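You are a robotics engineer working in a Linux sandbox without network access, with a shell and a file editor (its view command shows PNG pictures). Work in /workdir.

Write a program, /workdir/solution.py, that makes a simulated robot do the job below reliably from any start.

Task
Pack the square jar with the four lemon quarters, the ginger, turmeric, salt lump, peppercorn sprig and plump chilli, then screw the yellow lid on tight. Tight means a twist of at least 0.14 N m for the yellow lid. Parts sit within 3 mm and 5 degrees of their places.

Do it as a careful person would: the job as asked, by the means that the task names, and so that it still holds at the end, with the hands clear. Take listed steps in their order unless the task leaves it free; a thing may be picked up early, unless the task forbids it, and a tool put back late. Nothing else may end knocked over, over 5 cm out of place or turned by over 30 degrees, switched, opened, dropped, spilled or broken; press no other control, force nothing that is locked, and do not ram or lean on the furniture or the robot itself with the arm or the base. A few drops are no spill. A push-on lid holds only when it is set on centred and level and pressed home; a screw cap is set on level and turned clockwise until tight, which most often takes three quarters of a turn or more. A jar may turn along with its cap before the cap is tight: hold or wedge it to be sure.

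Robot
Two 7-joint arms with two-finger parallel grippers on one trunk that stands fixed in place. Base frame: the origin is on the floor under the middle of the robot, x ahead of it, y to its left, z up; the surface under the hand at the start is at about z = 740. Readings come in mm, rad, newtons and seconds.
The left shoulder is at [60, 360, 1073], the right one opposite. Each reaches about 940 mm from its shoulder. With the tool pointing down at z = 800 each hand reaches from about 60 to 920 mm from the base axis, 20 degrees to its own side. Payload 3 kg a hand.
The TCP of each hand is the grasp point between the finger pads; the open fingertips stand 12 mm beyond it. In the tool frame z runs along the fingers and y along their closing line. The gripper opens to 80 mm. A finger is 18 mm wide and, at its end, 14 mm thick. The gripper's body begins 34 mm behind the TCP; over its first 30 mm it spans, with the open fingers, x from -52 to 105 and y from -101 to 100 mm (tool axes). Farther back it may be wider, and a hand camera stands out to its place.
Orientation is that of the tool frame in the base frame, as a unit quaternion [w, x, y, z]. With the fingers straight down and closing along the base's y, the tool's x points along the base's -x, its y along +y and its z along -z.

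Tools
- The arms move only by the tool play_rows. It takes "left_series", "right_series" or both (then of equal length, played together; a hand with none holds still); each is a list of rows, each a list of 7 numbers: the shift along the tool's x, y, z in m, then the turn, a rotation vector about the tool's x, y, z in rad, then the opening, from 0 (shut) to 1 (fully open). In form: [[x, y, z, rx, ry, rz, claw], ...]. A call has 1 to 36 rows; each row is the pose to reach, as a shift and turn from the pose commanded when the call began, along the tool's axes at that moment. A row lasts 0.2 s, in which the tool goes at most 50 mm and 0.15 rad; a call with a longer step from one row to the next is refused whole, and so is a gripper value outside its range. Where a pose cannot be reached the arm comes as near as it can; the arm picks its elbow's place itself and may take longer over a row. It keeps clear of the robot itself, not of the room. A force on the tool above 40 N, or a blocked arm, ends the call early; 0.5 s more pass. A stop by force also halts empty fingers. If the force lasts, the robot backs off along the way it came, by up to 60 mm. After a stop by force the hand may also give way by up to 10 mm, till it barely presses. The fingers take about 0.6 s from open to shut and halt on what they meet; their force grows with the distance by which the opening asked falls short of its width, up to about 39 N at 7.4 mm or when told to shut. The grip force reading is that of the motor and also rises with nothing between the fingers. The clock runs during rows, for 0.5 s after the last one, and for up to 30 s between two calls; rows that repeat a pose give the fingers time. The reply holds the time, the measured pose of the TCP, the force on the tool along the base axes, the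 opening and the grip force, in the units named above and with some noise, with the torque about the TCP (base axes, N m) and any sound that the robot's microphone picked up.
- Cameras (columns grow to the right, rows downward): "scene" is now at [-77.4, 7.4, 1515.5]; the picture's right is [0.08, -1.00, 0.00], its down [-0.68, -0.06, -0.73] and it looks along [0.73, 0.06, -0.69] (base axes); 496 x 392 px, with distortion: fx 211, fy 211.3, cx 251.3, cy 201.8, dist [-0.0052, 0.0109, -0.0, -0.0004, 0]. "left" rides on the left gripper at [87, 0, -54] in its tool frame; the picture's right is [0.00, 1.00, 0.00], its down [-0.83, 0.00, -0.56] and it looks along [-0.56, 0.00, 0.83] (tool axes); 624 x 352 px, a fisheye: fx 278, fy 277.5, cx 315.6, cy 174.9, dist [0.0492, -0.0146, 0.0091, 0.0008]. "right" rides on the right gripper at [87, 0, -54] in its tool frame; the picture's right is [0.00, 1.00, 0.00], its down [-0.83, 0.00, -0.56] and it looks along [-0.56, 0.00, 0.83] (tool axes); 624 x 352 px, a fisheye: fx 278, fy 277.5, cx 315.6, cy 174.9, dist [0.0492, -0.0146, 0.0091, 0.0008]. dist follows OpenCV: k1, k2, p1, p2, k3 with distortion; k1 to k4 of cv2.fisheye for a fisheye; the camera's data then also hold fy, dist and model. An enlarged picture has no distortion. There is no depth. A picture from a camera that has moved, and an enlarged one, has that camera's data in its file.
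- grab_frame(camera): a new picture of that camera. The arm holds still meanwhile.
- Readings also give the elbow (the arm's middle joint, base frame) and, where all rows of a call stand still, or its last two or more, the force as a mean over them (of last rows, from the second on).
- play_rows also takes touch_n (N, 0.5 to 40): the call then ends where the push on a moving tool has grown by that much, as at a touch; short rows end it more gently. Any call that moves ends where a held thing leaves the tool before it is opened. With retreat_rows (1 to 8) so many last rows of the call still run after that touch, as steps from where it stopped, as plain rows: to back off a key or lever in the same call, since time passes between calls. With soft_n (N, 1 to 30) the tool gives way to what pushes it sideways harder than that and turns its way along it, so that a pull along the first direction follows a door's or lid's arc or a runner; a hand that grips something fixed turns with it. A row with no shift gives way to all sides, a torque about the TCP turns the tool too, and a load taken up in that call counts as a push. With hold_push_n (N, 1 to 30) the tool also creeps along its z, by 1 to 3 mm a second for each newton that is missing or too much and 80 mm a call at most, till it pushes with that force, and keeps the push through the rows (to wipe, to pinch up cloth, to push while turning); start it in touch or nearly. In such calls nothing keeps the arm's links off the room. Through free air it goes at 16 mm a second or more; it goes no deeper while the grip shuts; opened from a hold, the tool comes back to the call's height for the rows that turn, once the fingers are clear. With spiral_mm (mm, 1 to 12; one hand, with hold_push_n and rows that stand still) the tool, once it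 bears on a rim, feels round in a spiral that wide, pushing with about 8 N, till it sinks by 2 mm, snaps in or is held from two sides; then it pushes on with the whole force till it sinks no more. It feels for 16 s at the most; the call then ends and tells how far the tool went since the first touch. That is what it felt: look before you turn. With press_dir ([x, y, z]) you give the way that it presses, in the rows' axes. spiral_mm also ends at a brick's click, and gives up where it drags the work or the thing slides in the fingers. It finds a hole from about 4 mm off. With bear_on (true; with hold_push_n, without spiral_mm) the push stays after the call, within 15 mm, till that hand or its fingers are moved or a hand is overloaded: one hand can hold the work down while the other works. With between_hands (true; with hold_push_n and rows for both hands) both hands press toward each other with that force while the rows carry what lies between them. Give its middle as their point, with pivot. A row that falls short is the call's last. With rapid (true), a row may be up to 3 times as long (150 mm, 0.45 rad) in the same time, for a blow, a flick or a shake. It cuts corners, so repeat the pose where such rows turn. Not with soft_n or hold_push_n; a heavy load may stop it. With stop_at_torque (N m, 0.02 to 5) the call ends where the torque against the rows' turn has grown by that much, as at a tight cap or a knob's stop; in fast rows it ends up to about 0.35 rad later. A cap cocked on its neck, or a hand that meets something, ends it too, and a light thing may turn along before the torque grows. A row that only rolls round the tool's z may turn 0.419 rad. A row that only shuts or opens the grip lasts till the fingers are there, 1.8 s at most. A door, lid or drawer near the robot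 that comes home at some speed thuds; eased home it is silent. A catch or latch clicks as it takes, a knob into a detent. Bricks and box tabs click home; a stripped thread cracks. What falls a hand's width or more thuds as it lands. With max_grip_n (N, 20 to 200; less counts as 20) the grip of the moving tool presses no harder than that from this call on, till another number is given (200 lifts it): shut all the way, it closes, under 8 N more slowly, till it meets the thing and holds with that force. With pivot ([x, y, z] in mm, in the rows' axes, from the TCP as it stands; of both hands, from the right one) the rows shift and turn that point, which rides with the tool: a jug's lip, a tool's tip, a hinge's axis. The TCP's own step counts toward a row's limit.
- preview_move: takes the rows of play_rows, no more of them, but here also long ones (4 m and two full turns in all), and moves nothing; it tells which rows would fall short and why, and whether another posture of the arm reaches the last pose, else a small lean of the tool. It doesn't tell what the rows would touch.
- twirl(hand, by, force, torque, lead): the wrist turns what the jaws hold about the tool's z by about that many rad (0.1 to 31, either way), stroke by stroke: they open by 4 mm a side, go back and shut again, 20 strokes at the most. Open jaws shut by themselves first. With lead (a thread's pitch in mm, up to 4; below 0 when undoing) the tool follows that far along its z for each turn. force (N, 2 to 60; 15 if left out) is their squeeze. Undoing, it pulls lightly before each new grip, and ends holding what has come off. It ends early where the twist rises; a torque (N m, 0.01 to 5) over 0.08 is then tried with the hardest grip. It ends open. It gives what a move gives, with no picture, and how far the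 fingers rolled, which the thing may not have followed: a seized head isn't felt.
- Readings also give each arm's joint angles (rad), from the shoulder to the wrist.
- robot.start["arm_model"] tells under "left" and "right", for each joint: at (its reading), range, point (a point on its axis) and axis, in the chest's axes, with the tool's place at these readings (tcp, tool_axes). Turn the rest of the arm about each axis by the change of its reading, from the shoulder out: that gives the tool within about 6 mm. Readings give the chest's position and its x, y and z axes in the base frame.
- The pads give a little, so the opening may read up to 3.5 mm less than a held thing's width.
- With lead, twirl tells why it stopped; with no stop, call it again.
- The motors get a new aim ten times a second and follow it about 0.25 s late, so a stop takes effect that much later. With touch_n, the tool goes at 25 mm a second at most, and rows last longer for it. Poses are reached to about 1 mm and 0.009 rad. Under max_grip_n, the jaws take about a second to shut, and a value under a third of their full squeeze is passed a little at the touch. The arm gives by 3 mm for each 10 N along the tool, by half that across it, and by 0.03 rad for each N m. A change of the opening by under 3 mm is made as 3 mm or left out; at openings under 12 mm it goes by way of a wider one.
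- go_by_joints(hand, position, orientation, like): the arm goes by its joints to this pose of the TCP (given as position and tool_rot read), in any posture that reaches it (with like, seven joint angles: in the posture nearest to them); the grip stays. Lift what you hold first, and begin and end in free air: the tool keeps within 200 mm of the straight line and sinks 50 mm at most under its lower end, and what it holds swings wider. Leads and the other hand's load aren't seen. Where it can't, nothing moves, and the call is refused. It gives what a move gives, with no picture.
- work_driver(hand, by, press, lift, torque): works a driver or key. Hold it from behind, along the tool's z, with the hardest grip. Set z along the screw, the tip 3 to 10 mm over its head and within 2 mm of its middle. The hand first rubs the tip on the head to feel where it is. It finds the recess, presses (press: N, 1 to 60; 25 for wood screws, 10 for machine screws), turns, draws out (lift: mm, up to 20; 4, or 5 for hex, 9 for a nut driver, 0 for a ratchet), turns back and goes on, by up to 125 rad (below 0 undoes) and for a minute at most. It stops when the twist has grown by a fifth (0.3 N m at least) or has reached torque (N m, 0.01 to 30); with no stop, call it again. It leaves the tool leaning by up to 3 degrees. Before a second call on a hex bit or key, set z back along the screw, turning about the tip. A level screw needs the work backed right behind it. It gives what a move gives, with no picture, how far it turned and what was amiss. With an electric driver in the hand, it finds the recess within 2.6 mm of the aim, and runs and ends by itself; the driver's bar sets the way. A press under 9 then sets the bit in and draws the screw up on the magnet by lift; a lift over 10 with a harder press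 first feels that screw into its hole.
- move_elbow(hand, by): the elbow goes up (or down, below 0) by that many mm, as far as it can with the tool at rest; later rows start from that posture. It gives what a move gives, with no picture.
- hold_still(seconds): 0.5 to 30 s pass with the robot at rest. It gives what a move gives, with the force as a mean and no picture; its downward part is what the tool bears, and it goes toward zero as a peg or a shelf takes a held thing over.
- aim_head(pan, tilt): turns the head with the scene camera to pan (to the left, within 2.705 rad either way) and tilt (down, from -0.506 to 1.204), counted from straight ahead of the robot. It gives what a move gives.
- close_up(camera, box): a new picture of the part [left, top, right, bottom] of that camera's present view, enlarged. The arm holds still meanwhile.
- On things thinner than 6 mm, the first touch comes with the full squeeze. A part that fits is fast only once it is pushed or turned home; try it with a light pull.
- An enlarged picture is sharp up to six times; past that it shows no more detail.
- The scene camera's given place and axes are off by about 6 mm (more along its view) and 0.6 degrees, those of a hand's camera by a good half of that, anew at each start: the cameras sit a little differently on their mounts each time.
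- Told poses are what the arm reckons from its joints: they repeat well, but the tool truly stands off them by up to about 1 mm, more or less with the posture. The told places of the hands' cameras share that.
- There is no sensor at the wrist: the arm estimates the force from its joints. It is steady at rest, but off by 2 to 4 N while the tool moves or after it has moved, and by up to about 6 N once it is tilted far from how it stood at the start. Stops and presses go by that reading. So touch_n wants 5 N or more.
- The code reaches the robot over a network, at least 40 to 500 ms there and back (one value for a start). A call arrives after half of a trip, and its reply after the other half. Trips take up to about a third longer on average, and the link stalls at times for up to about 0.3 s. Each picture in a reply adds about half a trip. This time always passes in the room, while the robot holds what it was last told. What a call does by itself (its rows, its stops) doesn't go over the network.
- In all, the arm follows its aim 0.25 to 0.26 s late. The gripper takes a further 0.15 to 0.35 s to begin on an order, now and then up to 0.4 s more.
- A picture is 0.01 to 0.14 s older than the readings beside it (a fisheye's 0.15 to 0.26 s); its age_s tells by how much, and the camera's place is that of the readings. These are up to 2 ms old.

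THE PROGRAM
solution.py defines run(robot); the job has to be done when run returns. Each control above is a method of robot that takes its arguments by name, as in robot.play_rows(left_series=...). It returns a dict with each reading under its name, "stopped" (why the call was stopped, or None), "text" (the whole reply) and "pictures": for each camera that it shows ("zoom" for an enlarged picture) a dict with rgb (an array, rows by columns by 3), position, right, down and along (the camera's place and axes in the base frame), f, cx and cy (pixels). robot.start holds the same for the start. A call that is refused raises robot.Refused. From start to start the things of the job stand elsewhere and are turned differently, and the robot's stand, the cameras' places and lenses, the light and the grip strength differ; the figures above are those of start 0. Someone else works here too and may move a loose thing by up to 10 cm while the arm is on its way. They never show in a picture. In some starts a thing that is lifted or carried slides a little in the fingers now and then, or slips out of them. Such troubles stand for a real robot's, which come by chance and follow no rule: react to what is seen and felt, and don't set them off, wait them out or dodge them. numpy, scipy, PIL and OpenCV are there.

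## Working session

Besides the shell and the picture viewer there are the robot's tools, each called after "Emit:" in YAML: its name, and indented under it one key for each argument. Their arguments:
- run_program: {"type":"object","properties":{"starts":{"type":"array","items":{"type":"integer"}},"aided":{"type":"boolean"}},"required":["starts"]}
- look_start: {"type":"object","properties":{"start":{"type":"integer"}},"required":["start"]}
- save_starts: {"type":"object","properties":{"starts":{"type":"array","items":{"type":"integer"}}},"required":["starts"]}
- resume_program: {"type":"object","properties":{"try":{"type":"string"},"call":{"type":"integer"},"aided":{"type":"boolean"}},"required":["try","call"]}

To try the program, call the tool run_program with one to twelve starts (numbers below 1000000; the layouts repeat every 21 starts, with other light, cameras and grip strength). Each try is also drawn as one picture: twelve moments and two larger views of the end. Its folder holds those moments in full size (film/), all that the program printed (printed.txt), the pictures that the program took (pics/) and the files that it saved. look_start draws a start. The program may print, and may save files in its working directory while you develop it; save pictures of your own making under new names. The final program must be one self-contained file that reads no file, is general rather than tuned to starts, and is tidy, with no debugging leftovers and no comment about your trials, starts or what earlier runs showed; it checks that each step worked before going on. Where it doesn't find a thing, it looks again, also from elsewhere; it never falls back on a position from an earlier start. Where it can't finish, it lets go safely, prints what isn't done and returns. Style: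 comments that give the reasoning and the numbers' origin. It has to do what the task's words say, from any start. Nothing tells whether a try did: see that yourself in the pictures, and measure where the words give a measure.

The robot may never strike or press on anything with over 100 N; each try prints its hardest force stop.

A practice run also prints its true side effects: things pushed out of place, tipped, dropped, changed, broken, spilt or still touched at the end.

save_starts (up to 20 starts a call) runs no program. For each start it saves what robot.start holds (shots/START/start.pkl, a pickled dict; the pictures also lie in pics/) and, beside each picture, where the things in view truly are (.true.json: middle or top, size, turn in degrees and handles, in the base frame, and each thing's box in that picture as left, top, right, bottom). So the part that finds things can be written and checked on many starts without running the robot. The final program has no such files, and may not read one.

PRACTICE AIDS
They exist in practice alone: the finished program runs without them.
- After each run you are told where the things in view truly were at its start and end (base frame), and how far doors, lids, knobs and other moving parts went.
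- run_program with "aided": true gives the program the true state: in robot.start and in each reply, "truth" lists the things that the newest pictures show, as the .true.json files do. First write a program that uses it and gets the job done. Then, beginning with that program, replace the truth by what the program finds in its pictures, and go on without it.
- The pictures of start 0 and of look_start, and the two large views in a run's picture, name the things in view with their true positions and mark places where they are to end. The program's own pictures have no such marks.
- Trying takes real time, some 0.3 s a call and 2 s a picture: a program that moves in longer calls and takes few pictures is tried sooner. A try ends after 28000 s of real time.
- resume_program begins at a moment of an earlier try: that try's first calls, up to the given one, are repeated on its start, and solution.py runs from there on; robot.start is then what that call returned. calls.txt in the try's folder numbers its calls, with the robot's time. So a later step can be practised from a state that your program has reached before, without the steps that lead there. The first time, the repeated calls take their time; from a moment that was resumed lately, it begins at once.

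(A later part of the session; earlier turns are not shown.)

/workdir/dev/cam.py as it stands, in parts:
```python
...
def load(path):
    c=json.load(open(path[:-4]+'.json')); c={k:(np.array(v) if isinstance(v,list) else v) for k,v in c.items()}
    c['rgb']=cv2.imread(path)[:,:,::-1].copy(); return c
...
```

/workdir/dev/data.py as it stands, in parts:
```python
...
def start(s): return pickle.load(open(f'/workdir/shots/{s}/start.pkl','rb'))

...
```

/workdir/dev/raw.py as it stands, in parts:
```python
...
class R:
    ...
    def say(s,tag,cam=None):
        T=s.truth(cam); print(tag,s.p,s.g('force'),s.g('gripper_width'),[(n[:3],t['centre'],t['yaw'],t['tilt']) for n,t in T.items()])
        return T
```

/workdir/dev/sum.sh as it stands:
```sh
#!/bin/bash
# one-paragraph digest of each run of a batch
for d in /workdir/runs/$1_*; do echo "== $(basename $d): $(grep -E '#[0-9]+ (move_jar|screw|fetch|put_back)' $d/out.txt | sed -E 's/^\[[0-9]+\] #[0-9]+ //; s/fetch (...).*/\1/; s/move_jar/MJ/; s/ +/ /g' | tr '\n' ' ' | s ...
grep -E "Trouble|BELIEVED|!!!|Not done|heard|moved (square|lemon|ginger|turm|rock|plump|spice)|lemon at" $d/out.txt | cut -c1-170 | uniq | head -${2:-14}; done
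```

Emit:
run_program:
  starts: [60,61,62,63,64,65,66,67,68,1007,1016,1020]
  aided: true

```text
start 60: the program ran to its end; ended at 784 s after 393 calls; force stops 0; side effects: none; picture: runs/039_start60/film.png
truly, at the start (base frame, mm): square jar middle [794.0, 132.0, 804.0], turned -79.0 degrees; lemon quarter middle [649.0, 337.0, 759.0], turned -26.0 degrees; lemon quarter middle [681.0, 263.0, 759.0], turned -1.0 degrees; lemon quarter middle [735.0, 379.0, 759.0], turned -9.0 degrees; lemon quarter middle [766.0, 311.0, 759.0], turned -34.0 degrees; ginger knob middle [726.0, 0.0, 759.0], turned -68.0 degrees; turmeric finger middle [706.0, -82.0, 758.0], turned -53.0 degrees; rock salt lump middle [775.0, -60.0, 759.0], turned -143.0 degrees; peppercorn sprig middle [845.0, -33.0, 757.0], turned -58.0 degrees; plump chilli middle [818.0, -126.0, 757.0], turned -60.0 degrees; yellow lid middle [679.0, 146.0, 748.0], turned -82.0 degrees; spice board middle [776.0, -59.0, 745.0], turned -108.0 degrees; lemon board middle [706.0, 328.0, 745.0], turned -61.0 degrees
truly, at the end (base frame, mm): square jar middle [798.0, 217.0, 804.0], turned -81.0 degrees; lemon quarter middle [806.0, 212.0, 774.0], turned 107.0 degrees; peppercorn sprig middle [803.0, 220.0, 797.0], turned 35.0 degrees; yellow lid middle [679.0, 146.0, 748.0], turned -82.0 degrees; lemon board middle [706.0, 328.0, 745.0], turned -61.0 degrees; spice board middle [778.0, -59.0, 745.0], turned -108.0 degrees

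start 61: the program ran to its end; ended at 910 s after 420 calls; force stops 0; side effects: none; picture: runs/039_start61/film.png
truly, at the start (base frame, mm): square jar middle [801.0, 111.0, 804.0], turned -90.0 degrees; lemon quarter middle [717.0, 290.0, 759.0], turned -55.0 degrees; lemon quarter middle [709.0, 210.0, 759.0], turned -30.0 degrees; lemon quarter middle [813.0, 286.0, 759.0], turned -38.0 degrees; lemon quarter middle [806.0, 211.0, 759.0], turned -63.0 degrees; ginger knob middle [715.0, 1.0, 759.0], turned -56.0 degrees; turmeric finger middle [712.0, -83.0, 758.0], turned -41.0 degrees; rock salt lump middle [775.0, -47.0, 759.0], turned -131.0 degrees; peppercorn sprig middle [838.0, -7.0, 757.0], turned -46.0 degrees; plump chilli middle [830.0, -103.0, 757.0], turned -48.0 degrees; yellow lid middle [696.0, 117.0, 748.0], turned -82.0 degrees; spice board middle [776.0, -46.0, 745.0], turned -96.0 degrees
truly, at the end (base frame, mm): square jar middle [805.0, 120.0, 804.0], turned -94.0 degrees; ginger knob middle [815.0, 126.0, 771.0], turned 154.0 degrees; plump chilli middle [822.0, 112.0, 789.0], turned 26.0 degrees; yellow lid middle [696.0, 117.0, 748.0], turned -82.0 degrees; lemon board middle [763.0, 255.0, 745.0], turned -90.0 degrees; spice board middle [776.0, -46.0, 745.0], turned -96.0 degrees

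start 62: the program ran to its end; ended at 521 s after 275 calls; force stops 0; side effects: none; picture: runs/039_start62/film.png
truly, at the start (base frame, mm): square jar middle [745.0, 89.0, 804.0], turned -86.0 degrees; lemon quarter middle [746.0, 382.0, 759.0], turned -80.0 degrees; lemon quarter middle [705.0, 313.0, 759.0], turned -55.0 degrees; lemon quarter middle [831.0, 337.0, 759.0], turned -63.0 degrees; lemon quarter middle [793.0, 272.0, 759.0], turned -88.0 degrees; ginger knob middle [639.0, -48.0, 759.0], turned -45.0 degrees; turmeric finger middle [652.0, -131.0, 758.0], turned -30.0 degrees; rock salt lump middle [707.0, -84.0, 759.0], turned -120.0 degrees; peppercorn sprig middle [761.0, -32.0, 757.0], turned -35.0 degrees; plump chilli middle [772.0, -128.0, 757.0], turned -37.0 degrees; yellow lid middle [632.0, 129.0, 748.0], turned -110.0 degrees; lemon board middle [773.0, 331.0, 745.0], turned -115.0 degrees; spice board middle [708.0, -83.0, 745.0], turned -85.0 degrees
truly, at the end (base frame, mm): square jar middle [679.0, 47.0, 804.0], turned -81.0 degrees; lemon quarter middle [746.0, 382.0, 759.0], turned -80.0 degrees; lemon quarter middle [705.0, 313.0, 759.0], turned -55.0 degrees; lemon quarter middle [831.0, 337.0, 759.0], turned -63.0 degrees; lemon quarter middle [793.0, 272.0, 759.0], turned -88.0 degrees; ginger knob middle [639.0, -48.0, 759.0], turned -45.0 degrees; turmeric finger middle [652.0, -131.0, 758.0], turned -30.0 degrees; rock salt lump middle [707.0, -84.0, 759.0], turned -120.0 degrees; peppercorn sprig middle [761.0, -32.0, 757.0], turned -35.0 degrees; plump chilli middle [772.0, -128.0, 757.0], turned -37.0 degrees; yellow lid middle [632.0, 129.0, 748.0], turned -110.0 degrees; spice board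 middle [708.0, -83.0, 745.0], turned -85.0 degrees; lemon board middle [773.0, 331.0, 745.0], turned -115.0 degrees

start 63: the program ran to its end; ended at 477 s after 272 calls; force stops 0; side effects: none; picture: runs/039_start63/film.png
truly, at the start (base frame, mm): square jar middle [752.0, 125.0, 804.0], turned -89.0 degrees; lemon quarter middle [719.0, 389.0, 759.0], turned -87.0 degrees; lemon quarter middle [670.0, 325.0, 759.0], turned -62.0 degrees; lemon quarter middle [798.0, 333.0, 759.0], turned -70.0 degrees; lemon quarter middle [752.0, 274.0, 759.0], turned -95.0 degrees; ginger knob middle [745.0, -6.0, 759.0], turned -57.0 degrees; turmeric finger middle [740.0, -90.0, 758.0], turned -42.0 degrees; rock salt lump middle [804.0, -56.0, 759.0], turned -132.0 degrees; peppercorn sprig middle [868.0, -17.0, 757.0], turned -47.0 degrees; plump chilli middle [858.0, -113.0, 757.0], turned -49.0 degrees; yellow lid middle [637.0, 147.0, 748.0], turned -103.0 degrees; lemon board middle [739.0, 335.0, 745.0], turned -122.0 degrees; spice board middle [805.0, -55.0, 745.0], turned -97.0 degrees
truly, at the end (base frame, mm): square jar middle [798.0, 80.0, 804.0], turned -78.0 degrees; lemon quarter middle [719.0, 389.0, 759.0], turned -87.0 degrees; lemon quarter middle [670.0, 325.0, 759.0], turned -62.0 degrees; lemon quarter middle [798.0, 333.0, 759.0], turned -70.0 degrees; lemon quarter middle [752.0, 274.0, 759.0], turned -95.0 degrees; ginger knob middle [744.0, -18.0, 759.0], turned -54.0 degrees; turmeric finger middle [743.0, -98.0, 755.0], turned -33.0 degrees; rock salt lump middle [806.0, -64.0, 759.0], turned -129.0 degrees; peppercorn sprig middle [867.0, -22.0, 757.0], turned -44.0 degrees; plump chilli middle [863.0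, -118.0, 757.0], turned -46.0 degrees; yellow lid middle [637.0, 147.0, 748.0], turned -103.0 degrees; spice board middle [806.0, -63.0, 745.0], turned -94.0 degrees; lemon board middle [739.0, 335.0, 745.0], turned -122.0 degrees

start 64: the program ran to its end; ended at 501 s after 262 calls; force stops 0; side effects: none; picture: runs/039_start64/film.png
truly, at the start (base frame, mm): square jar middle [808.0, 74.0, 804.0], turned -70.0 degrees; lemon quarter middle [720.0, 379.0, 759.0], turned -73.0 degrees; lemon quarter middle [688.0, 305.0, 759.0], turned -48.0 degrees; lemon quarter middle [810.0, 345.0, 759.0], turned -56.0 degrees; lemon quarter middle [781.0, 275.0, 759.0], turned -81.0 degrees; ginger knob middle [752.0, -40.0, 759.0], turned -50.0 degrees; turmeric finger middle [757.0, -123.0, 758.0], turned -35.0 degrees; rock salt lump middle [817.0, -82.0, 759.0], turned -125.0 degrees; peppercorn sprig middle [876.0, -36.0, 757.0], turned -40.0 degrees; plump chilli middle [877.0, -133.0, 757.0], turned -43.0 degrees; yellow lid middle [647.0, 57.0, 748.0], turned -63.0 degrees; lemon board middle [753.0, 331.0, 745.0], turned -108.0 degrees
truly, at the end (base frame, mm): square jar middle [860.0, 181.0, 804.0], turned -83.0 degrees; lemon quarter middle [720.0, 379.0, 759.0], turned -73.0 degrees; lemon quarter middle [688.0, 305.0, 759.0], turned -48.0 degrees; lemon quarter middle [810.0, 345.0, 759.0], turned -56.0 degrees; lemon quarter middle [781.0, 275.0, 759.0], turned -81.0 degrees; ginger knob middle [752.0, -40.0, 759.0], turned -50.0 degrees; turmeric finger middle [757.0, -123.0, 758.0], turned -35.0 degrees; rock salt lump middle [817.0, -82.0, 759.0], turned -125.0 degrees; peppercorn sprig middle [876.0, -36.0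, 757.0], turned -40.0 degrees; plump chilli middle [877.0, -133.0, 757.0], turned -43.0 degrees; yellow lid middle [647.0, 57.0, 748.0], turned -63.0 degrees; lemon board middle [753.0, 331.0, 745.0], turned -108.0 degrees; spice board middle [817.0, -81.0, 745.0], turned -90.0 degrees

start 65: the program ran to its end; ended at 515 s after 272 calls; force stops 0; side effects: none; picture: runs/039_start65/film.png
truly, at the start (base frame, mm): square jar middle [825.0, 120.0, 804.0], turned -107.0 degrees; lemon quarter middle [822.0, 316.0, 759.0], turned -35.0 degrees; lemon quarter middle [843.0, 239.0, 759.0], turned -10.0 degrees; lemon quarter middle [915.0, 345.0, 759.0], turned -18.0 degrees; lemon quarter middle [934.0, 273.0, 759.0], turned -43.0 degrees; ginger knob middle [624.0, -34.0, 759.0], turned -40.0 degrees; turmeric finger middle [644.0, -115.0, 758.0], turned -25.0 degrees; rock salt lump middle [696.0, -63.0, 759.0], turned -115.0 degrees; peppercorn sprig middle [745.0, -7.0, 757.0], turned -30.0 degrees; plump chilli middle [764.0, -102.0, 757.0], turned -32.0 degrees; yellow lid middle [682.0, 98.0, 748.0], turned -125.0 degrees; spice board middle [696.0, -62.0, 745.0], turned -80.0 degrees; lemon board middle [878.0, 300.0, 745.0], turned -70.0 degrees
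truly, at the end (base frame, mm): square jar middle [832.0, 137.0, 804.0], turned -106.0 degrees; lemon quarter middle [822.0, 316.0, 759.0], turned -35.0 degrees; lemon quarter middle [843.0, 239.0, 759.0], turned -10.0 degrees; lemon quarter middle [915.0, 345.0, 759.0], turned -18.0 degrees; lemon quarter middle [934.0, 273.0, 759.0], turned -43.0 degrees; ginger knob middle [624.0, -34.0, 759.0], turned -40.0 degrees; turmeric finger middle [644.0, -115.0, 758.0], turned -25.0 degrees; rock salt lump middle [696.0, -63.0, 759.0], turned -115.0 degrees; peppercorn sprig middle [745.0, -7.0, 757.0], turned -30.0 degrees; plump chilli middle [764.0, -102.0, 757.0], turned -32.0 degrees; yellow lid middle [682.0, 98.0, 748.0], turned -125.0 degrees; lemon board middle [878.0, 300.0, 745.0], turned -70.0 degrees; spice board middle [696.0, -62.0, 745.0], turned -80.0 degrees

start 66: the program ran to its end; ended at 698 s after 352 calls; force stops 0; side effects: none; picture: runs/039_start66/film.png
truly, at the start (base frame, mm): square jar middle [763.0, 105.0, 804.0], turned -70.0 degrees; lemon quarter middle [728.0, 329.0, 759.0], turned -50.0 degrees; lemon quarter middle [727.0, 249.0, 759.0], turned -25.0 degrees; lemon quarter middle [825.0, 332.0, 759.0], turned -33.0 degrees; lemon quarter middle [824.0, 257.0, 759.0], turned -58.0 degrees; ginger knob middle [684.0, -49.0, 759.0], turned -48.0 degrees; turmeric finger middle [692.0, -132.0, 758.0], turned -33.0 degrees; rock salt lump middle [750.0, -89.0, 759.0], turned -123.0 degrees; peppercorn sprig middle [808.0, -41.0, 757.0], turned -38.0 degrees; plump chilli middle [812.0, -137.0, 757.0], turned -41.0 degrees; yellow lid middle [626.0, 135.0, 748.0], turned -81.0 degrees; spice board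 middle [751.0, -88.0, 745.0], turned -88.0 degrees; lemon board middle [777.0, 298.0, 745.0], turned -85.0 degrees
truly, at the end (base frame, mm): square jar middle [648.0, 51.0, 804.0], turned -70.0 degrees; ginger knob middle [684.0, -49.0, 759.0], turned -48.0 degrees; turmeric finger middle [692.0, -132.0, 758.0], turned -33.0 degrees; rock salt lump middle [750.0, -89.0, 759.0], turned -123.0 degrees; peppercorn sprig middle [808.0, -41.0, 757.0], turned -38.0 degrees; plump chilli middle [812.0, -137.0, 757.0], turned -41.0 degrees; yellow lid middle [626.0, 135.0, 748.0], turned -81.0 degrees; spice board middle [751.0, -88.0, 745.0], turned -88.0 degrees; lemon board middle [777.0, 298.0, 745.0], turned -85.0 degrees

start 67: the program ran to its end; ended at 533 s after 264 calls; force stops 0; side effects: none; picture: runs/039_start67/film.png
truly, at the start (base frame, mm): square jar middle [750.0, 123.0, 804.0], turned -96.0 degrees; lemon quarter middle [678.0, 329.0, 759.0], turned -49.0 degrees; lemon quarter middle [679.0, 249.0, 759.0], turned -24.0 degrees; lemon quarter middle [774.0, 335.0, 759.0], turned -32.0 degrees; lemon quarter middle [776.0, 260.0, 759.0], turned -57.0 degrees; ginger knob middle [728.0, -22.0, 759.0], turned -40.0 degrees; turmeric finger middle [748.0, -104.0, 758.0], turned -25.0 degrees; rock salt lump middle [799.0, -52.0, 759.0], turned -115.0 degrees; peppercorn sprig middle [849.0, 4.0, 757.0], turned -30.0 degrees; plump chilli middle [867.0, -91.0, 757.0], turned -32.0 degrees; yellow lid middle [660.0, 147.0, 748.0], turned -86.0 degrees; lemon board middle [727.0, 299.0, 745.0], turned -84.0 degrees
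truly, at the end (base frame, mm): square jar middle [842.0, 168.0, 804.0], turned -96.0 degrees; lemon quarter middle [678.0, 329.0, 759.0], turned -49.0 degrees; lemon quarter middle [679.0, 249.0, 759.0], turned -24.0 degrees; lemon quarter middle [774.0, 335.0, 759.0], turned -32.0 degrees; lemon quarter middle [776.0, 260.0, 759.0], turned -57.0 degrees; ginger knob middle [728.0, -22.0, 759.0], turned -40.0 degrees; turmeric finger middle [748.0, -104.0, 758.0], turned -25.0 degrees; rock salt lump middle [799.0, -52.0, 759.0], turned -115.0 degrees; peppercorn sprig middle [849.0, 4.0, 757.0], turned -30.0 degrees; plump chilli middle [867.0, -91.0, 757.0], turned -32.0 degrees; yellow lid middle [660.0, 147.0, 748.0], turned -86.0 degrees; lemon board middle [727.0, 299.0, 745.0], turned -84.0 degrees; spice board middle [799.0, -51.0, 745.0], turned -80.0 degrees

start 68: the program ran to its end; ended at 627 s after 333 calls; force stops 0; side effects: none; picture: runs/039_start68/film.png
truly, at the start (base frame, mm): square jar middle [774.0, 110.0, 804.0], turned -91.0 degrees; lemon quarter middle [711.0, 296.0, 759.0], turned -48.0 degrees; lemon quarter middle [713.0, 216.0, 759.0], turned -23.0 degrees; lemon quarter middle [808.0, 302.0, 759.0], turned -31.0 degrees; lemon quarter middle [809.0, 227.0, 759.0], turned -56.0 degrees; ginger knob middle [629.0, -21.0, 759.0], turned -44.0 degrees; turmeric finger middle [642.0, -104.0, 758.0], turned -29.0 degrees; rock salt lump middle [698.0, -57.0, 759.0], turned -119.0 degrees; peppercorn sprig middle [751.0, -5.0, 757.0], turned -34.0 degrees; plump chilli middle [762.0, -101.0, 757.0], turned -37.0 degrees; yellow lid middle [640.0, 120.0, 748.0], turned -95.0 degrees; lemon board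 middle [761.0, 267.0, 745.0], turned -83.0 degrees; spice board middle [698.0, -56.0, 745.0], turned -84.0 degrees
truly, at the end (base frame, mm): square jar middle [889.0, 148.0, 804.0], turned -91.0 degrees; ginger knob middle [629.0, -21.0, 759.0], turned -44.0 degrees; turmeric finger middle [642.0, -104.0, 758.0], turned -29.0 degrees; rock salt lump middle [698.0, -57.0, 759.0], turned -119.0 degrees; peppercorn sprig middle [751.0, -5.0, 757.0], turned -34.0 degrees; plump chilli middle [762.0, -101.0, 757.0], turned -37.0 degrees; yellow lid middle [640.0, 120.0, 748.0], turned -95.0 degrees; spice board middle [698.0, -56.0, 745.0], turned -84.0 degrees; lemon board middle [761.0, 266.0, 745.0], turned -83.0 degrees

start 1007: the program ran to its end; ended at 662 s after 349 calls; force stops 0; side effects: none; picture: runs/039_start1007/film.png
truly, at the start (base frame, mm): square jar middle [745.0, 89.0, 804.0], turned -86.0 degrees; lemon quarter middle [746.0, 382.0, 759.0], turned -80.0 degrees; lemon quarter middle [705.0, 313.0, 759.0], turned -55.0 degrees; lemon quarter middle [831.0, 337.0, 759.0], turned -63.0 degrees; lemon quarter middle [793.0, 272.0, 759.0], turned -88.0 degrees; ginger knob middle [639.0, -48.0, 759.0], turned -45.0 degrees; turmeric finger middle [652.0, -131.0, 758.0], turned -30.0 degrees; rock salt lump middle [707.0, -84.0, 759.0], turned -120.0 degrees; peppercorn sprig middle [761.0, -32.0, 757.0], turned -35.0 degrees; plump chilli middle [772.0, -128.0, 757.0], turned -37.0 degrees; yellow lid middle [632.0, 129.0, 748.0], turned -110.0 degrees; spice board middle [708.0, -83.0, 745.0], turned -85.0 degrees; lemon board middle [773.0, 331.0, 745.0], turned -115.0 degrees
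truly, at the end (base frame, mm): square jar middle [807.0, 162.0, 804.0], turned -86.0 degrees; ginger knob middle [639.0, -48.0, 759.0], turned -45.0 degrees; turmeric finger middle [652.0, -131.0, 758.0], turned -30.0 degrees; rock salt lump middle [707.0, -84.0, 759.0], turned -120.0 degrees; peppercorn sprig middle [761.0, -32.0, 757.0], turned -35.0 degrees; plump chilli middle [772.0, -128.0, 757.0], turned -37.0 degrees; yellow lid middle [632.0, 129.0, 748.0], turned -110.0 degrees; lemon board middle [773.0, 332.0, 745.0], turned -115.0 degrees; spice board middle [708.0, -83.0, 745.0], turned -85.0 degrees

start 1016: the program ran to its end; ended at 660 s after 344 calls; force stops 0; side effects: none; picture: runs/039_start1016/film.png
truly, at the start (base frame, mm): square jar middle [797.0, 115.0, 804.0], turned -68.0 degrees; lemon quarter middle [710.0, 353.0, 759.0], turned -85.0 degrees; lemon quarter middle [663.0, 288.0, 759.0], turned -60.0 degrees; lemon quarter middle [791.0, 300.0, 759.0], turned -68.0 degrees; lemon quarter middle [747.0, 239.0, 759.0], turned -93.0 degrees; ginger knob middle [691.0, 2.0, 759.0], turned -65.0 degrees; turmeric finger middle [675.0, -81.0, 758.0], turned -50.0 degrees; rock salt lump middle [743.0, -56.0, 759.0], turned -140.0 degrees; peppercorn sprig middle [812.0, -26.0, 757.0], turned -55.0 degrees; plump chilli middle [788.0, -120.0, 757.0], turned -58.0 degrees; yellow lid middle [707.0, 123.0, 748.0], turned -87.0 degrees; spice board middle [744.0, -55.0, 745.0], turned -105.0 degrees; lemon board middle [732.0, 300.0, 745.0], turned -120.0 degrees
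truly, at the end (base frame, mm): square jar middle [884.0, 45.0, 804.0], turned -69.0 degrees; ginger knob middle [691.0, 2.0, 759.0], turned -65.0 degrees; turmeric finger middle [675.0, -81.0, 758.0], turned -50.0 degrees; rock salt lump middle [743.0, -56.0, 759.0], turned -140.0 degrees; peppercorn sprig middle [812.0, -26.0, 757.0], turned -55.0 degrees; plump chilli middle [788.0, -120.0, 757.0], turned -58.0 degrees; yellow lid middle [707.0, 123.0, 748.0], turned -87.0 degrees; spice board middle [744.0, -55.0, 745.0], turned -105.0 degrees; lemon board middle [732.0, 300.0, 745.0], turned -120.0 degrees

start 1020: the program ran to its end; ended at 816 s after 397 calls; force stops 0; side effects: none; picture: runs/039_start1020/film.png
truly, at the start (base frame, mm): square jar middle [804.0, 135.0, 804.0], turned -114.0 degrees; lemon quarter middle [696.0, 382.0, 759.0], turned -77.0 degrees; lemon quarter middle [659.0, 311.0, 759.0], turned -52.0 degrees; lemon quarter middle [784.0, 341.0, 759.0], turned -60.0 degrees; lemon quarter middle [748.0, 274.0, 759.0], turned -85.0 degrees; ginger knob middle [634.0, -8.0, 759.0], turned -63.0 degrees; turmeric finger middle [620.0, -90.0, 758.0], turned -48.0 degrees; rock salt lump middle [687.0, -64.0, 759.0], turned -138.0 degrees; peppercorn sprig middle [755.0, -32.0, 757.0], turned -53.0 degrees; plump chilli middle [734.0, -127.0, 757.0], turned -56.0 degrees; yellow lid middle [698.0, 154.0, 748.0], turned -84.0 degrees; spice board middle [688.0, -63.0, 745.0], turned -103.0 degrees; lemon board middle [725.0, 332.0, 745.0], turned -112.0 degrees
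truly, at the end (base frame, mm): square jar middle [865.0, 260.0, 804.0], turned -114.0 degrees; yellow lid middle [698.0, 154.0, 748.0], turned -84.0 degrees; lemon board middle [725.0, 332.0, 745.0], turned -112.0 degrees; spice board middle [688.0, -63.0, 745.0], turned -103.0 degrees
```

```bash
cd /workdir && dev/sum.sh 039 200 | grep -E "==|Trouble|spice|heard" | cut -c1-120; grep -n -B6 -A3 "moved spice" runs/039_start63/out.txt | cut -c1-200 | head -60; grep -B8 "moved lemon board" runs/038_start52/out.txt | cut -c1-200
```

```text
== 039_start1007: llllMJ [745. 89.] [868.2 16. ] MJ [868. 17.] [856.6 -31.4] MJ [857. -31.] [863.7 36.1] MJ [864. 37.] [
== 039_start1016: llllMJ [797. 115.] [853.6 202.9] MJ [854. 202.] [601.5 214.2] MJ [603. 214.] [858.8 182.9] MJ [859. 18
== 039_start1020: llllgin tur sal pep chi MJ [804. 135.] [818.8 52.7] MJ [818. 52.] [628.6 205.1] MJ [628. 204.] [830.2 
== 039_start60: llllgin tur sal pep chi MJ [794. 132.] [867.1 65.1] MJ [867. 66.] [882.6 213.6] MJ [883. 215.] [625.6 19
== 039_start61: llllgin tur sal MJ [801.1 111.8] [816. 120.] pep chi MJ [817. 120.] [857.7 78. ] MJ [858. 78.] [768.4 10
== 039_start62: MJ [745. 89.] [888.9 183.7] MJ [889. 183.] [672.1 191. ] MJ [672. 192.] [657.4 42.2] MJ [658. 43.] [834.
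== 039_start63: MJ [752. 125.] [730. 188.3] MJ [730. 189.] [766.3 165.5] MJ [766. 166.] [638.3 -13.4] MJ [638. -12.] [74
   [163] moved spice board [805.0, -55.0, 745.0] -> [806.0, -63.0, 745.0] yaw -97.0 -94.0 tilt 0
== 039_start64: MJ [808. 74.] [713.4 196. ] MJ [714. 196.] [605.1 221.1] MJ [605. 222.] [889. 219.1] MJ [889. 218.] [787
== 039_start65: MJ [825. 120.] [772.6 144.6] MJ [773. 144.] [840.5 93.8] MJ [840. 94.] [848.8 31.5] MJ [849. 32.] [660.5
== 039_start66: llllMJ [763. 105.] [713.3 48.5] MJ [714. 48.] [760.5 124.4] MJ [761. 124.] [673.1 47.1] MJ [673. 47.] [8
== 039_start67: MJ [750. 123.] [617. 21.] MJ [617. 21.] [627.8 -32.1] MJ [627. -32.] [823. 86.1] MJ [823. 88.] [873.3 14
== 039_start68: llllMJ [774. 110.] [601.5 195.3] MJ [602. 196.] [832.8 126.6] MJ [834. 127.] [844.4 69.5] MJ [845. 69.] 
10-   [160] moved rock salt lump [804.0, -56.0, 759.0] -> [806.0, -64.0, 759.0] yaw -132.0 -129.0 tilt 0
11-   [160] moved square jar [766.0, 166.0, 804.0] -> [638.0, -12.0, 804.0] yaw -89.0 -87.0 tilt 0
12-   [160] moved peppercorn sprig [868.0, -17.0, 757.0] -> [867.0, -22.0, 757.0] yaw -47.0 -44.0 tilt 0
13-   [160] moved plump chilli [858.0, -113.0, 757.0] -> [863.0, -118.0, 757.0] yaw -49.0 -46.0 tilt 49
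14-   [160] moved ginger knob [745.0, -6.0, 759.0] -> [744.0, -18.0, 759.0] yaw -57.0 -54.0 tilt 3
15-   [160] moved turmeric finger [740.0, -90.0, 758.0] -> [743.0, -98.0, 755.0] yaw -42.0 -33.0 tilt 37
16:   [163] moved spice board [805.0, -55.0, 745.0] -> [806.0, -63.0, 745.0] yaw -97.0 -94.0 tilt 0
17-[185] #29 move_jar [638. -12.] [740.7 144.7]
18-   [195] play_rows ['play', 'slide', 'move_jar'] stopped in row 5 (left hand): the held thing left the tool; the comman []
19-   [196] play_rows ['play', 'slide', 'lower'] stopped in row 1 (left hand): touch; the commanded pose now lies on th []
[159] #16 fetch lemon [843.7 242.3] left facing -23 lean 30 cost 2.8
       confirm lem 3.7 doubt 0.67 
       fetch width 14.8 force 20.3
       confirm jar 1.4/-11 doubt 0.44 
       survey #20  jar 0.5/4 | lid 0.8 | tur 2.0 | gin 3.4 | sal 2.5 | pep 1.4 | chi 3.0 | lem 6.1 boards ['0.12', '0.04'] jar 0.44
[214] #20 fetch lemon [858.5 315.2] left facing -1 lean 30 cost 1.6
       confirm lem 4.2 doubt 0.63 
       fetch width 15.4 force 20.2
   [250] moved lemon board [809.0, 287.0, 745.0] -> [808.0, 283.0, 745.0] yaw -97.0 -98.0 tilt 0
```

```bash
cd /workdir && cut -c1-220 runs/039_start63/out.txt | head -50; grep -l "left the tool" runs/*/out.txt; awk '$2>=138 && $2<=202' runs/039_start63/calls.txt
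```

```text
       calibrate (array([ 84.7,  -1.8, -54.4]), array([0. , 0.2, 0. ])) (array([ 84.3,   0.4, -53.2]), array([-0.1, -0.1, -0.1]))
       survey #8  jar 1.5/2 | lid 1.0 | gin 3.0 | tur 1.8 | sal 2.7 | chi 1.5 | pep 2.0 | lem 5.6 | lem 7.2 | lem 6.3 | lem 6.6 boards ['0.16', '0.05'] jar 0.41
[40] #8 move_jar [752. 125.] [730.  188.3]
   [70] moved square jar [752.0, 125.0, 804.0] -> [730.0, 189.0, 804.0] yaw -89.0 -89.0 tilt 0
[94] #15 move_jar [730. 189.] [766.3 165.5]
   [106] play_rows ['play', 'slide', 'lower'] stopped in row 1 (left hand): touch; the commanded pose now lies on th []
   [113] moved square jar [730.0, 189.0, 804.0] -> [766.0, 166.0, 804.0] yaw -89.0 -89.0 tilt 0
[138] #22 move_jar [766. 166.] [638.3 -13.4]
   [154] play_rows ['play', 'slide', 'lower'] stopped in row 1 (left hand): touch; the commanded pose now lies on th []
   [160] moved rock salt lump [804.0, -56.0, 759.0] -> [806.0, -64.0, 759.0] yaw -132.0 -129.0 tilt 0
   [160] moved square jar [766.0, 166.0, 804.0] -> [638.0, -12.0, 804.0] yaw -89.0 -87.0 tilt 0
   [160] moved peppercorn sprig [868.0, -17.0, 757.0] -> [867.0, -22.0, 757.0] yaw -47.0 -44.0 tilt 0
   [160] moved plump chilli [858.0, -113.0, 757.0] -> [863.0, -118.0, 757.0] yaw -49.0 -46.0 tilt 49
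   [160] moved ginger knob [745.0, -6.0, 759.0] -> [744.0, -18.0, 759.0] yaw -57.0 -54.0 tilt 3
   [160] moved turmeric finger [740.0, -90.0, 758.0] -> [743.0, -98.0, 755.0] yaw -42.0 -33.0 tilt 37
   [163] moved spice board [805.0, -55.0, 745.0] -> [806.0, -63.0, 745.0] yaw -97.0 -94.0 tilt 0
[185] #29 move_jar [638. -12.] [740.7 144.7]
   [195] play_rows ['play', 'slide', 'move_jar'] stopped in row 5 (left hand): the held thing left the tool; the comman []
   [196] play_rows ['play', 'slide', 'lower'] stopped in row 1 (left hand): touch; the commanded pose now lies on th []
   [204] moved square jar [638.0, -12.0, 804.0] -> [649.0, 12.0, 804.0] yaw -87.0 -77.0 tilt 0
[238] #37 move_jar [649.  12.] [869.  225.9]
   [261] moved square jar [649.0, 12.0, 804.0] -> [869.0, 226.0, 804.0] yaw -77.0 -78.0 tilt 0
[284] #43 move_jar [869. 226.] [705.6 205.3]
   [303] moved square jar [869.0, 226.0, 804.0] -> [707.0, 205.0, 804.0] yaw -78.0 -77.0 tilt 0
[328] #50 move_jar [707. 205.] [642.1  18.4]
   [349] moved square jar [707.0, 205.0, 804.0] -> [642.0, 19.0, 804.0] yaw -77.0 -78.0 tilt 0
[385] #58 move_jar [642.  19.] [753.8 118.8]
   [399] play_rows ['play', 'slide', 'lower'] stopped in row 1 (left hand): touch; the commanded pose now lies on th []
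   [405] moved square jar [642.0, 19.0, 804.0] -> [754.0, 120.0, 804.0] yaw -78.0 -78.0 tilt 0
[430] #65 move_jar [754. 120.] [798.3  78.6]
   [449] moved square jar [754.0, 120.0, 804.0] -> [798.0, 80.0, 804.0] yaw -78.0 -78.0 tilt 0
end 476.6 cpu 21 [('rock s', 759.0), ('pepper', 757.0), ('plump ', 757.0), ('ginger', 759.0), ('lemon ', 759.0), ('lemon ', 759.0), ('lemon ', 759.0), ('lemon ', 759.0), ('turmer', 755.0)]
runs/032_start6/out.txt
runs/039_start60/out.txt
runs/039_start63/out.txt
75 140.2 s go_by_joints
76 141.7 s play_rows
77 141.8 s grab_frame
78 143.0 s play_rows
79 145.0 s play_rows
80 146.7 s play_rows
81 148.8 s play_rows
82 153.1 s play_rows
83 154.2 s play_rows
84 155.0 s play_rows
85 156.1 s play_rows
86 157.3 s play_rows
87 159.1 s go_by_joints
88 160.1 s play_rows
89 160.2 s grab_frame
90 163.0 s go_by_joints
91 163.0 s grab_frame
92 165.8 s go_by_joints
93 170.5 s go_by_joints
94 170.5 s grab_frame
95 172.9 s go_by_joints
96 175.8 s go_by_joints
97 175.9 s grab_frame
98 178.9 s go_by_joints
99 182.9 s go_by_joints
100 183.0 s grab_frame
101 184.9 s go_by_joints
102 185.0 s grab_frame
103 186.5 s go_by_joints
104 187.7 s play_rows
105 187.8 s grab_frame
106 189.0 s play_rows
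107 191.0 s play_rows
108 192.8 s play_rows
109 194.2 s play_rows
110 195.4 s play_rows
111 196.5 s play_rows
112 197.2 s play_rows
113 198.6 s play_rows
114 199.8 s play_rows
```

```bash
cd /workdir && grep -B4 -A6 "left the tool" runs/039_start60/out.txt | cut -c1-200; python - <<'EOF'
import pickle,cv2,numpy as np
L=pickle.load(open('/workdir/runs/039_start63/log.pkl','rb'))
idx=[22,23,29,30]; print(idx,[(L[i]['cam'],L[i]['station'],L[i]['reading'][L[i]['cam']+'_position']) for i in idx])
ims=[cv2.imdecode(L[i]['pic']['rgb'],1)[...,::-1] for i in idx]
cv2.imwrite('/tmp/a.png',np.vstack([np.hstack(ims[:2]),np.hstack(ims[2:])]))
EOF
```

```text
   [531] moved square jar [867.0, 66.0, 804.0] -> [883.0, 215.0, 804.0] yaw -76.0 -76.0 tilt 0
[555] #58 move_jar [883. 215.] [625.6  19.5]
   [578] moved square jar [883.0, 215.0, 804.0] -> [627.0, 20.0, 804.0] yaw -76.0 -76.0 tilt 0
[604] #65 move_jar [627.  20.] [828.2 132.9]
   [617] play_rows ['play', 'slide', 'move_jar'] stopped in row 5 (left hand): the held thing left the tool; the comman []
   [618] play_rows ['play', 'slide', 'lower'] stopped in row 1 (left hand): touch; the commanded pose now lies on th []
   [625] moved square jar [627.0, 20.0, 804.0] -> [657.0, 39.0, 804.0] yaw -76.0 -81.0 tilt 0
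[648] #71 move_jar [657.  39.] [752.1 101.1]
   [668] moved peppercorn sprig [662.0, 42.0, 797.0] -> [758.0, 104.0, 797.0] yaw 16.0 25.0 tilt 101
   [668] moved plump chilli [646.0, 56.0, 790.0] -> [743.0, 118.0, 790.0] yaw 115.0 114.0 tilt 56
   [668] moved square jar [657.0, 39.0, 804.0] -> [753.0, 102.0, 804.0] yaw -81.0 -81.0 tilt 0
[22, 23, 29, 30] [('left', None, [766.5, 165.8, 962.7]), ('left', 'front', [604.5, 270.2, 1099.8]), ('left', None, [638.0, -11.7, 962.8]), ('left', 'front', [605.2, 270.0, 1099.9])]
```

View /tmp/a.png

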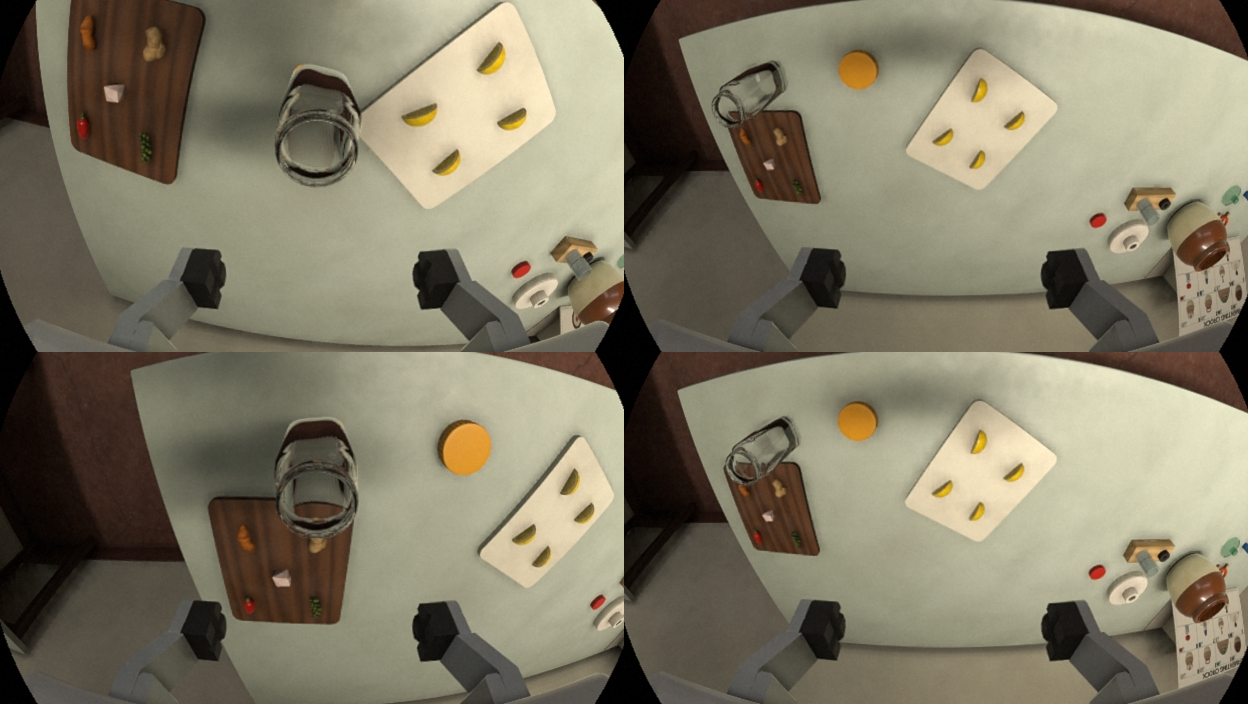

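```bash
cd /workdir && cat > /tmp/x.py <<'EOF'
def run(robot):
    r=R(robot); r.op=0
    import sys; sys.stdout=open('out.txt','w',buffering=1)
    print(robot.start['text'])
    r.say('now'); r.say('now','right')
EOF
cat dev/raw.py /tmp/x.py > solution.py
```

```text
(no output)
```

Emit:
resume_program:
  try: "039_start63"
  call: 81
  aided: true

```text
start 63: the program ran to its end; ended at 149 s after 2 calls; force stops 0; side effects: pj jar is still touched; picture: runs/040_start63/film.png
truly, at the start (base frame, mm): square jar middle [752.0, 125.0, 804.0], turned -89.0 degrees; lemon quarter middle [719.0, 389.0, 759.0], turned -87.0 degrees; lemon quarter middle [670.0, 325.0, 759.0], turned -62.0 degrees; lemon quarter middle [798.0, 333.0, 759.0], turned -70.0 degrees; lemon quarter middle [752.0, 274.0, 759.0], turned -95.0 degrees; ginger knob middle [745.0, -6.0, 759.0], turned -57.0 degrees; turmeric finger middle [740.0, -90.0, 758.0], turned -42.0 degrees; rock salt lump middle [804.0, -56.0, 759.0], turned -132.0 degrees; peppercorn sprig middle [868.0, -17.0, 757.0], turned -47.0 degrees; plump chilli middle [858.0, -113.0, 757.0], turned -49.0 degrees; yellow lid middle [637.0, 147.0, 748.0], turned -103.0 degrees; lemon board middle [739.0, 335.0, 745.0], turned -122.0 degrees; spice board middle [805.0, -55.0, 745.0], turned -97.0 degrees
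truly, at the end (base frame, mm): square jar middle [765.0, 167.0, 806.0], turned -88.0 degrees; lemon quarter middle [719.0, 389.0, 759.0], turned -87.0 degrees; lemon quarter middle [670.0, 325.0, 759.0], turned -62.0 degrees; lemon quarter middle [798.0, 333.0, 759.0], turned -70.0 degrees; lemon quarter middle [752.0, 274.0, 759.0], turned -95.0 degrees; ginger knob middle [745.0, -6.0, 759.0], turned -57.0 degrees; turmeric finger middle [740.0, -90.0, 758.0], turned -42.0 degrees; rock salt lump middle [804.0, -56.0, 759.0], turned -132.0 degrees; peppercorn sprig middle [868.0, -17.0, 757.0], turned -47.0 degrees; plump chilli middle [858.0, -113.0, 757.0], turned -49.0 degrees; yellow lid middle [637.0, 147.0, 748.0], turned -103.0 degrees; lemon board middle [739.0, 335.0, 745.0], turned -122.0 degrees; spice board middle [805.0, -55.0, 745.0], turned -97.0 degrees
```

Emit:
resume_program:
  try: "039_start63"
  call: 82
  aided: true

```text
start 63: the program ran to its end; ended at 153 s after 2 calls; force stops 0; side effects: pj jar is still touched; picture: runs/041_start63/film.png
truly, at the start (base frame, mm): square jar middle [752.0, 125.0, 804.0], turned -89.0 degrees; lemon quarter middle [719.0, 389.0, 759.0], turned -87.0 degrees; lemon quarter middle [670.0, 325.0, 759.0], turned -62.0 degrees; lemon quarter middle [798.0, 333.0, 759.0], turned -70.0 degrees; lemon quarter middle [752.0, 274.0, 759.0], turned -95.0 degrees; ginger knob middle [745.0, -6.0, 759.0], turned -57.0 degrees; turmeric finger middle [740.0, -90.0, 758.0], turned -42.0 degrees; rock salt lump middle [804.0, -56.0, 759.0], turned -132.0 degrees; peppercorn sprig middle [868.0, -17.0, 757.0], turned -47.0 degrees; plump chilli middle [858.0, -113.0, 757.0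], turned -49.0 degrees; yellow lid middle [637.0, 147.0, 748.0], turned -103.0 degrees; lemon board middle [739.0, 335.0, 745.0], turned -122.0 degrees; spice board middle [805.0, -55.0, 745.0], turned -97.0 degrees
truly, at the end (base frame, mm): square jar middle [638.0, -12.0, 806.0], turned -88.0 degrees; lemon quarter middle [719.0, 389.0, 759.0], turned -87.0 degrees; lemon quarter middle [670.0, 325.0, 759.0], turned -62.0 degrees; lemon quarter middle [798.0, 333.0, 759.0], turned -70.0 degrees; lemon quarter middle [752.0, 274.0, 759.0], turned -95.0 degrees; ginger knob middle [744.0, -18.0, 759.0], turned -54.0 degrees; turmeric finger middle [743.0, -98.0, 755.0], turned -33.0 degrees; rock salt lump middle [806.0, -64.0, 759.0], turned -129.0 degrees; peppercorn sprig middle [867.0, -22.0, 757.0], turned -44.0 degrees; plump chilli middle [863.0, -118.0, 757.0], turned -46.0 degrees; yellow lid middle [637.0, 147.0, 748.0], turned -103.0 degrees; spice board middle [806.0, -63.0, 745.0], turned -94.0 degrees; lemon board middle [739.0, 335.0, 745.0], turned -122.0 degrees
```

Emit:
resume_program:
  try: "039_start63"
  call: 110
  aided: true

```text
start 63: the program ran to its end; ended at 198 s after 2 calls; force stops 0; side effects: pj jar is still touched; picture: runs/042_start63/film.png
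truly, at the start (base frame, mm): square jar middle [752.0, 125.0, 804.0], turned -89.0 degrees; lemon quarter middle [719.0, 389.0, 759.0], turned -87.0 degrees; lemon quarter middle [670.0, 325.0, 759.0], turned -62.0 degrees; lemon quarter middle [798.0, 333.0, 759.0], turned -70.0 degrees; lemon quarter middle [752.0, 274.0, 759.0], turned -95.0 degrees; ginger knob middle [745.0, -6.0, 759.0], turned -57.0 degrees; turmeric finger middle [740.0, -90.0, 758.0], turned -42.0 degrees; rock salt lump middle [804.0, -56.0, 759.0], turned -132.0 degrees; peppercorn sprig middle [868.0, -17.0, 757.0], turned -47.0 degrees; plump chilli middle [858.0, -113.0, 757.0], turned -49.0 degrees; yellow lid middle [637.0, 147.0, 748.0], turned -103.0 degrees; lemon board middle [739.0, 335.0, 745.0], turned -122.0 degrees; spice board middle [805.0, -55.0, 745.0], turned -97.0 degrees
truly, at the end (base frame, mm): square jar middle [740.0, 145.0, 821.0], turned -87.0 degrees; lemon quarter middle [719.0, 389.0, 759.0], turned -87.0 degrees; lemon quarter middle [670.0, 325.0, 759.0], turned -62.0 degrees; lemon quarter middle [798.0, 333.0, 759.0], turned -70.0 degrees; lemon quarter middle [752.0, 274.0, 759.0], turned -95.0 degrees; ginger knob middle [744.0, -18.0, 759.0], turned -54.0 degrees; turmeric finger middle [743.0, -98.0, 755.0], turned -33.0 degrees; rock salt lump middle [806.0, -64.0, 759.0], turned -129.0 degrees; peppercorn sprig middle [867.0, -22.0, 757.0], turned -44.0 degrees; plump chilli middle [863.0, -118.0, 757.0], turned -46.0 degrees; yellow lid middle [637.0, 147.0, 748.0], turned -103.0 degrees; lemon board middle [739.0, 335.0, 745.0], turned -122.0 degrees; spice board middle [806.0, -63.0, 745.0], turned -94.0 degrees
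```

```bash
cd /workdir; for d in $(ls -d runs/* | tail -3); do echo $d; grep -vE "right_|chest|head|joint|elbow" $d/out.txt | cut -c1-300; done
```

```text
runs/040_start63
time_s: 148.8
left_position: [765.8, 166.2, 880.2]
left_tool_rot: [0.003, -0.128, 0.992, 0.003]
left_force: [-0.3, -0.3, 0.2]
left_ft_torque: [0.12, 0.01, -0.06]
left_gripper_width: 49.7
left_gripper_force: 36.3
now [765.8 166.2 880.2] [-0.3 -0.3  0.2] 49.7 [('squ', [766.0, 167.0, 806.0], -88.0, 0), ('yel', [637.0, 147.0, 748.0], -103.0, 0)]
now [765.8 166.2 880.2] [-0.3 -0.3  0.2] 49.7 [('squ', [765.0, 167.0, 806.0], -88.0, 0), ('yel', [637.0, 147.0, 748.0], -103.0, 0)]
runs/041_start63
time_s: 153.1
left_position: [638.2, -12.5, 880.8]
left_tool_rot: [0.003, -0.128, 0.992, 0.002]
left_force: [0.8, -0.1, -0.9]
left_ft_torque: [0.15, 0.11, -0.05]
left_gripper_width: 49.7
left_gripper_force: 36.3
now [638.2 -12.5 880.8] [ 0.8 -0.1 -0.9] 49.7 [('squ', [638.0, -12.0, 806.0], -88.0, 0), ('yel', [637.0, 147.0, 748.0], -103.0, 0)]
now [638.2 -12.5 880.8] [ 0.8 -0.1 -0.9] 49.7 [('squ', [638.0, -12.0, 806.0], -88.0, 0), ('yel', [637.0, 147.0, 748.0], -103.0, 0)]
runs/042_start63
time_s: 197.3
left_position: [740.7, 144.5, 880.6]
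left_tool_rot: [-0.003, 0.027, 1.0, -0.001]
left_force: [0.4, -0.5, -1.9]
left_ft_torque: [0.17, 0.14, 0.0]
left_gripper_width: 50.7
left_gripper_force: 38.0
now [740.7 144.5 880.6] [ 0.4 -0.5 -1.9] 50.7 [('squ', [740.0, 145.0, 821.0], -88.0, 0), ('yel', [637.0, 147.0, 748.0], -103.0, 0)]
now [740.7 144.5 880.6] [ 0.4 -0.5 -1.9] 50.7 [('squ', [740.0, 145.0, 821.0], -87.0, 0), ('yel', [637.0, 147.0, 748.0], -103.0, 0)]
```

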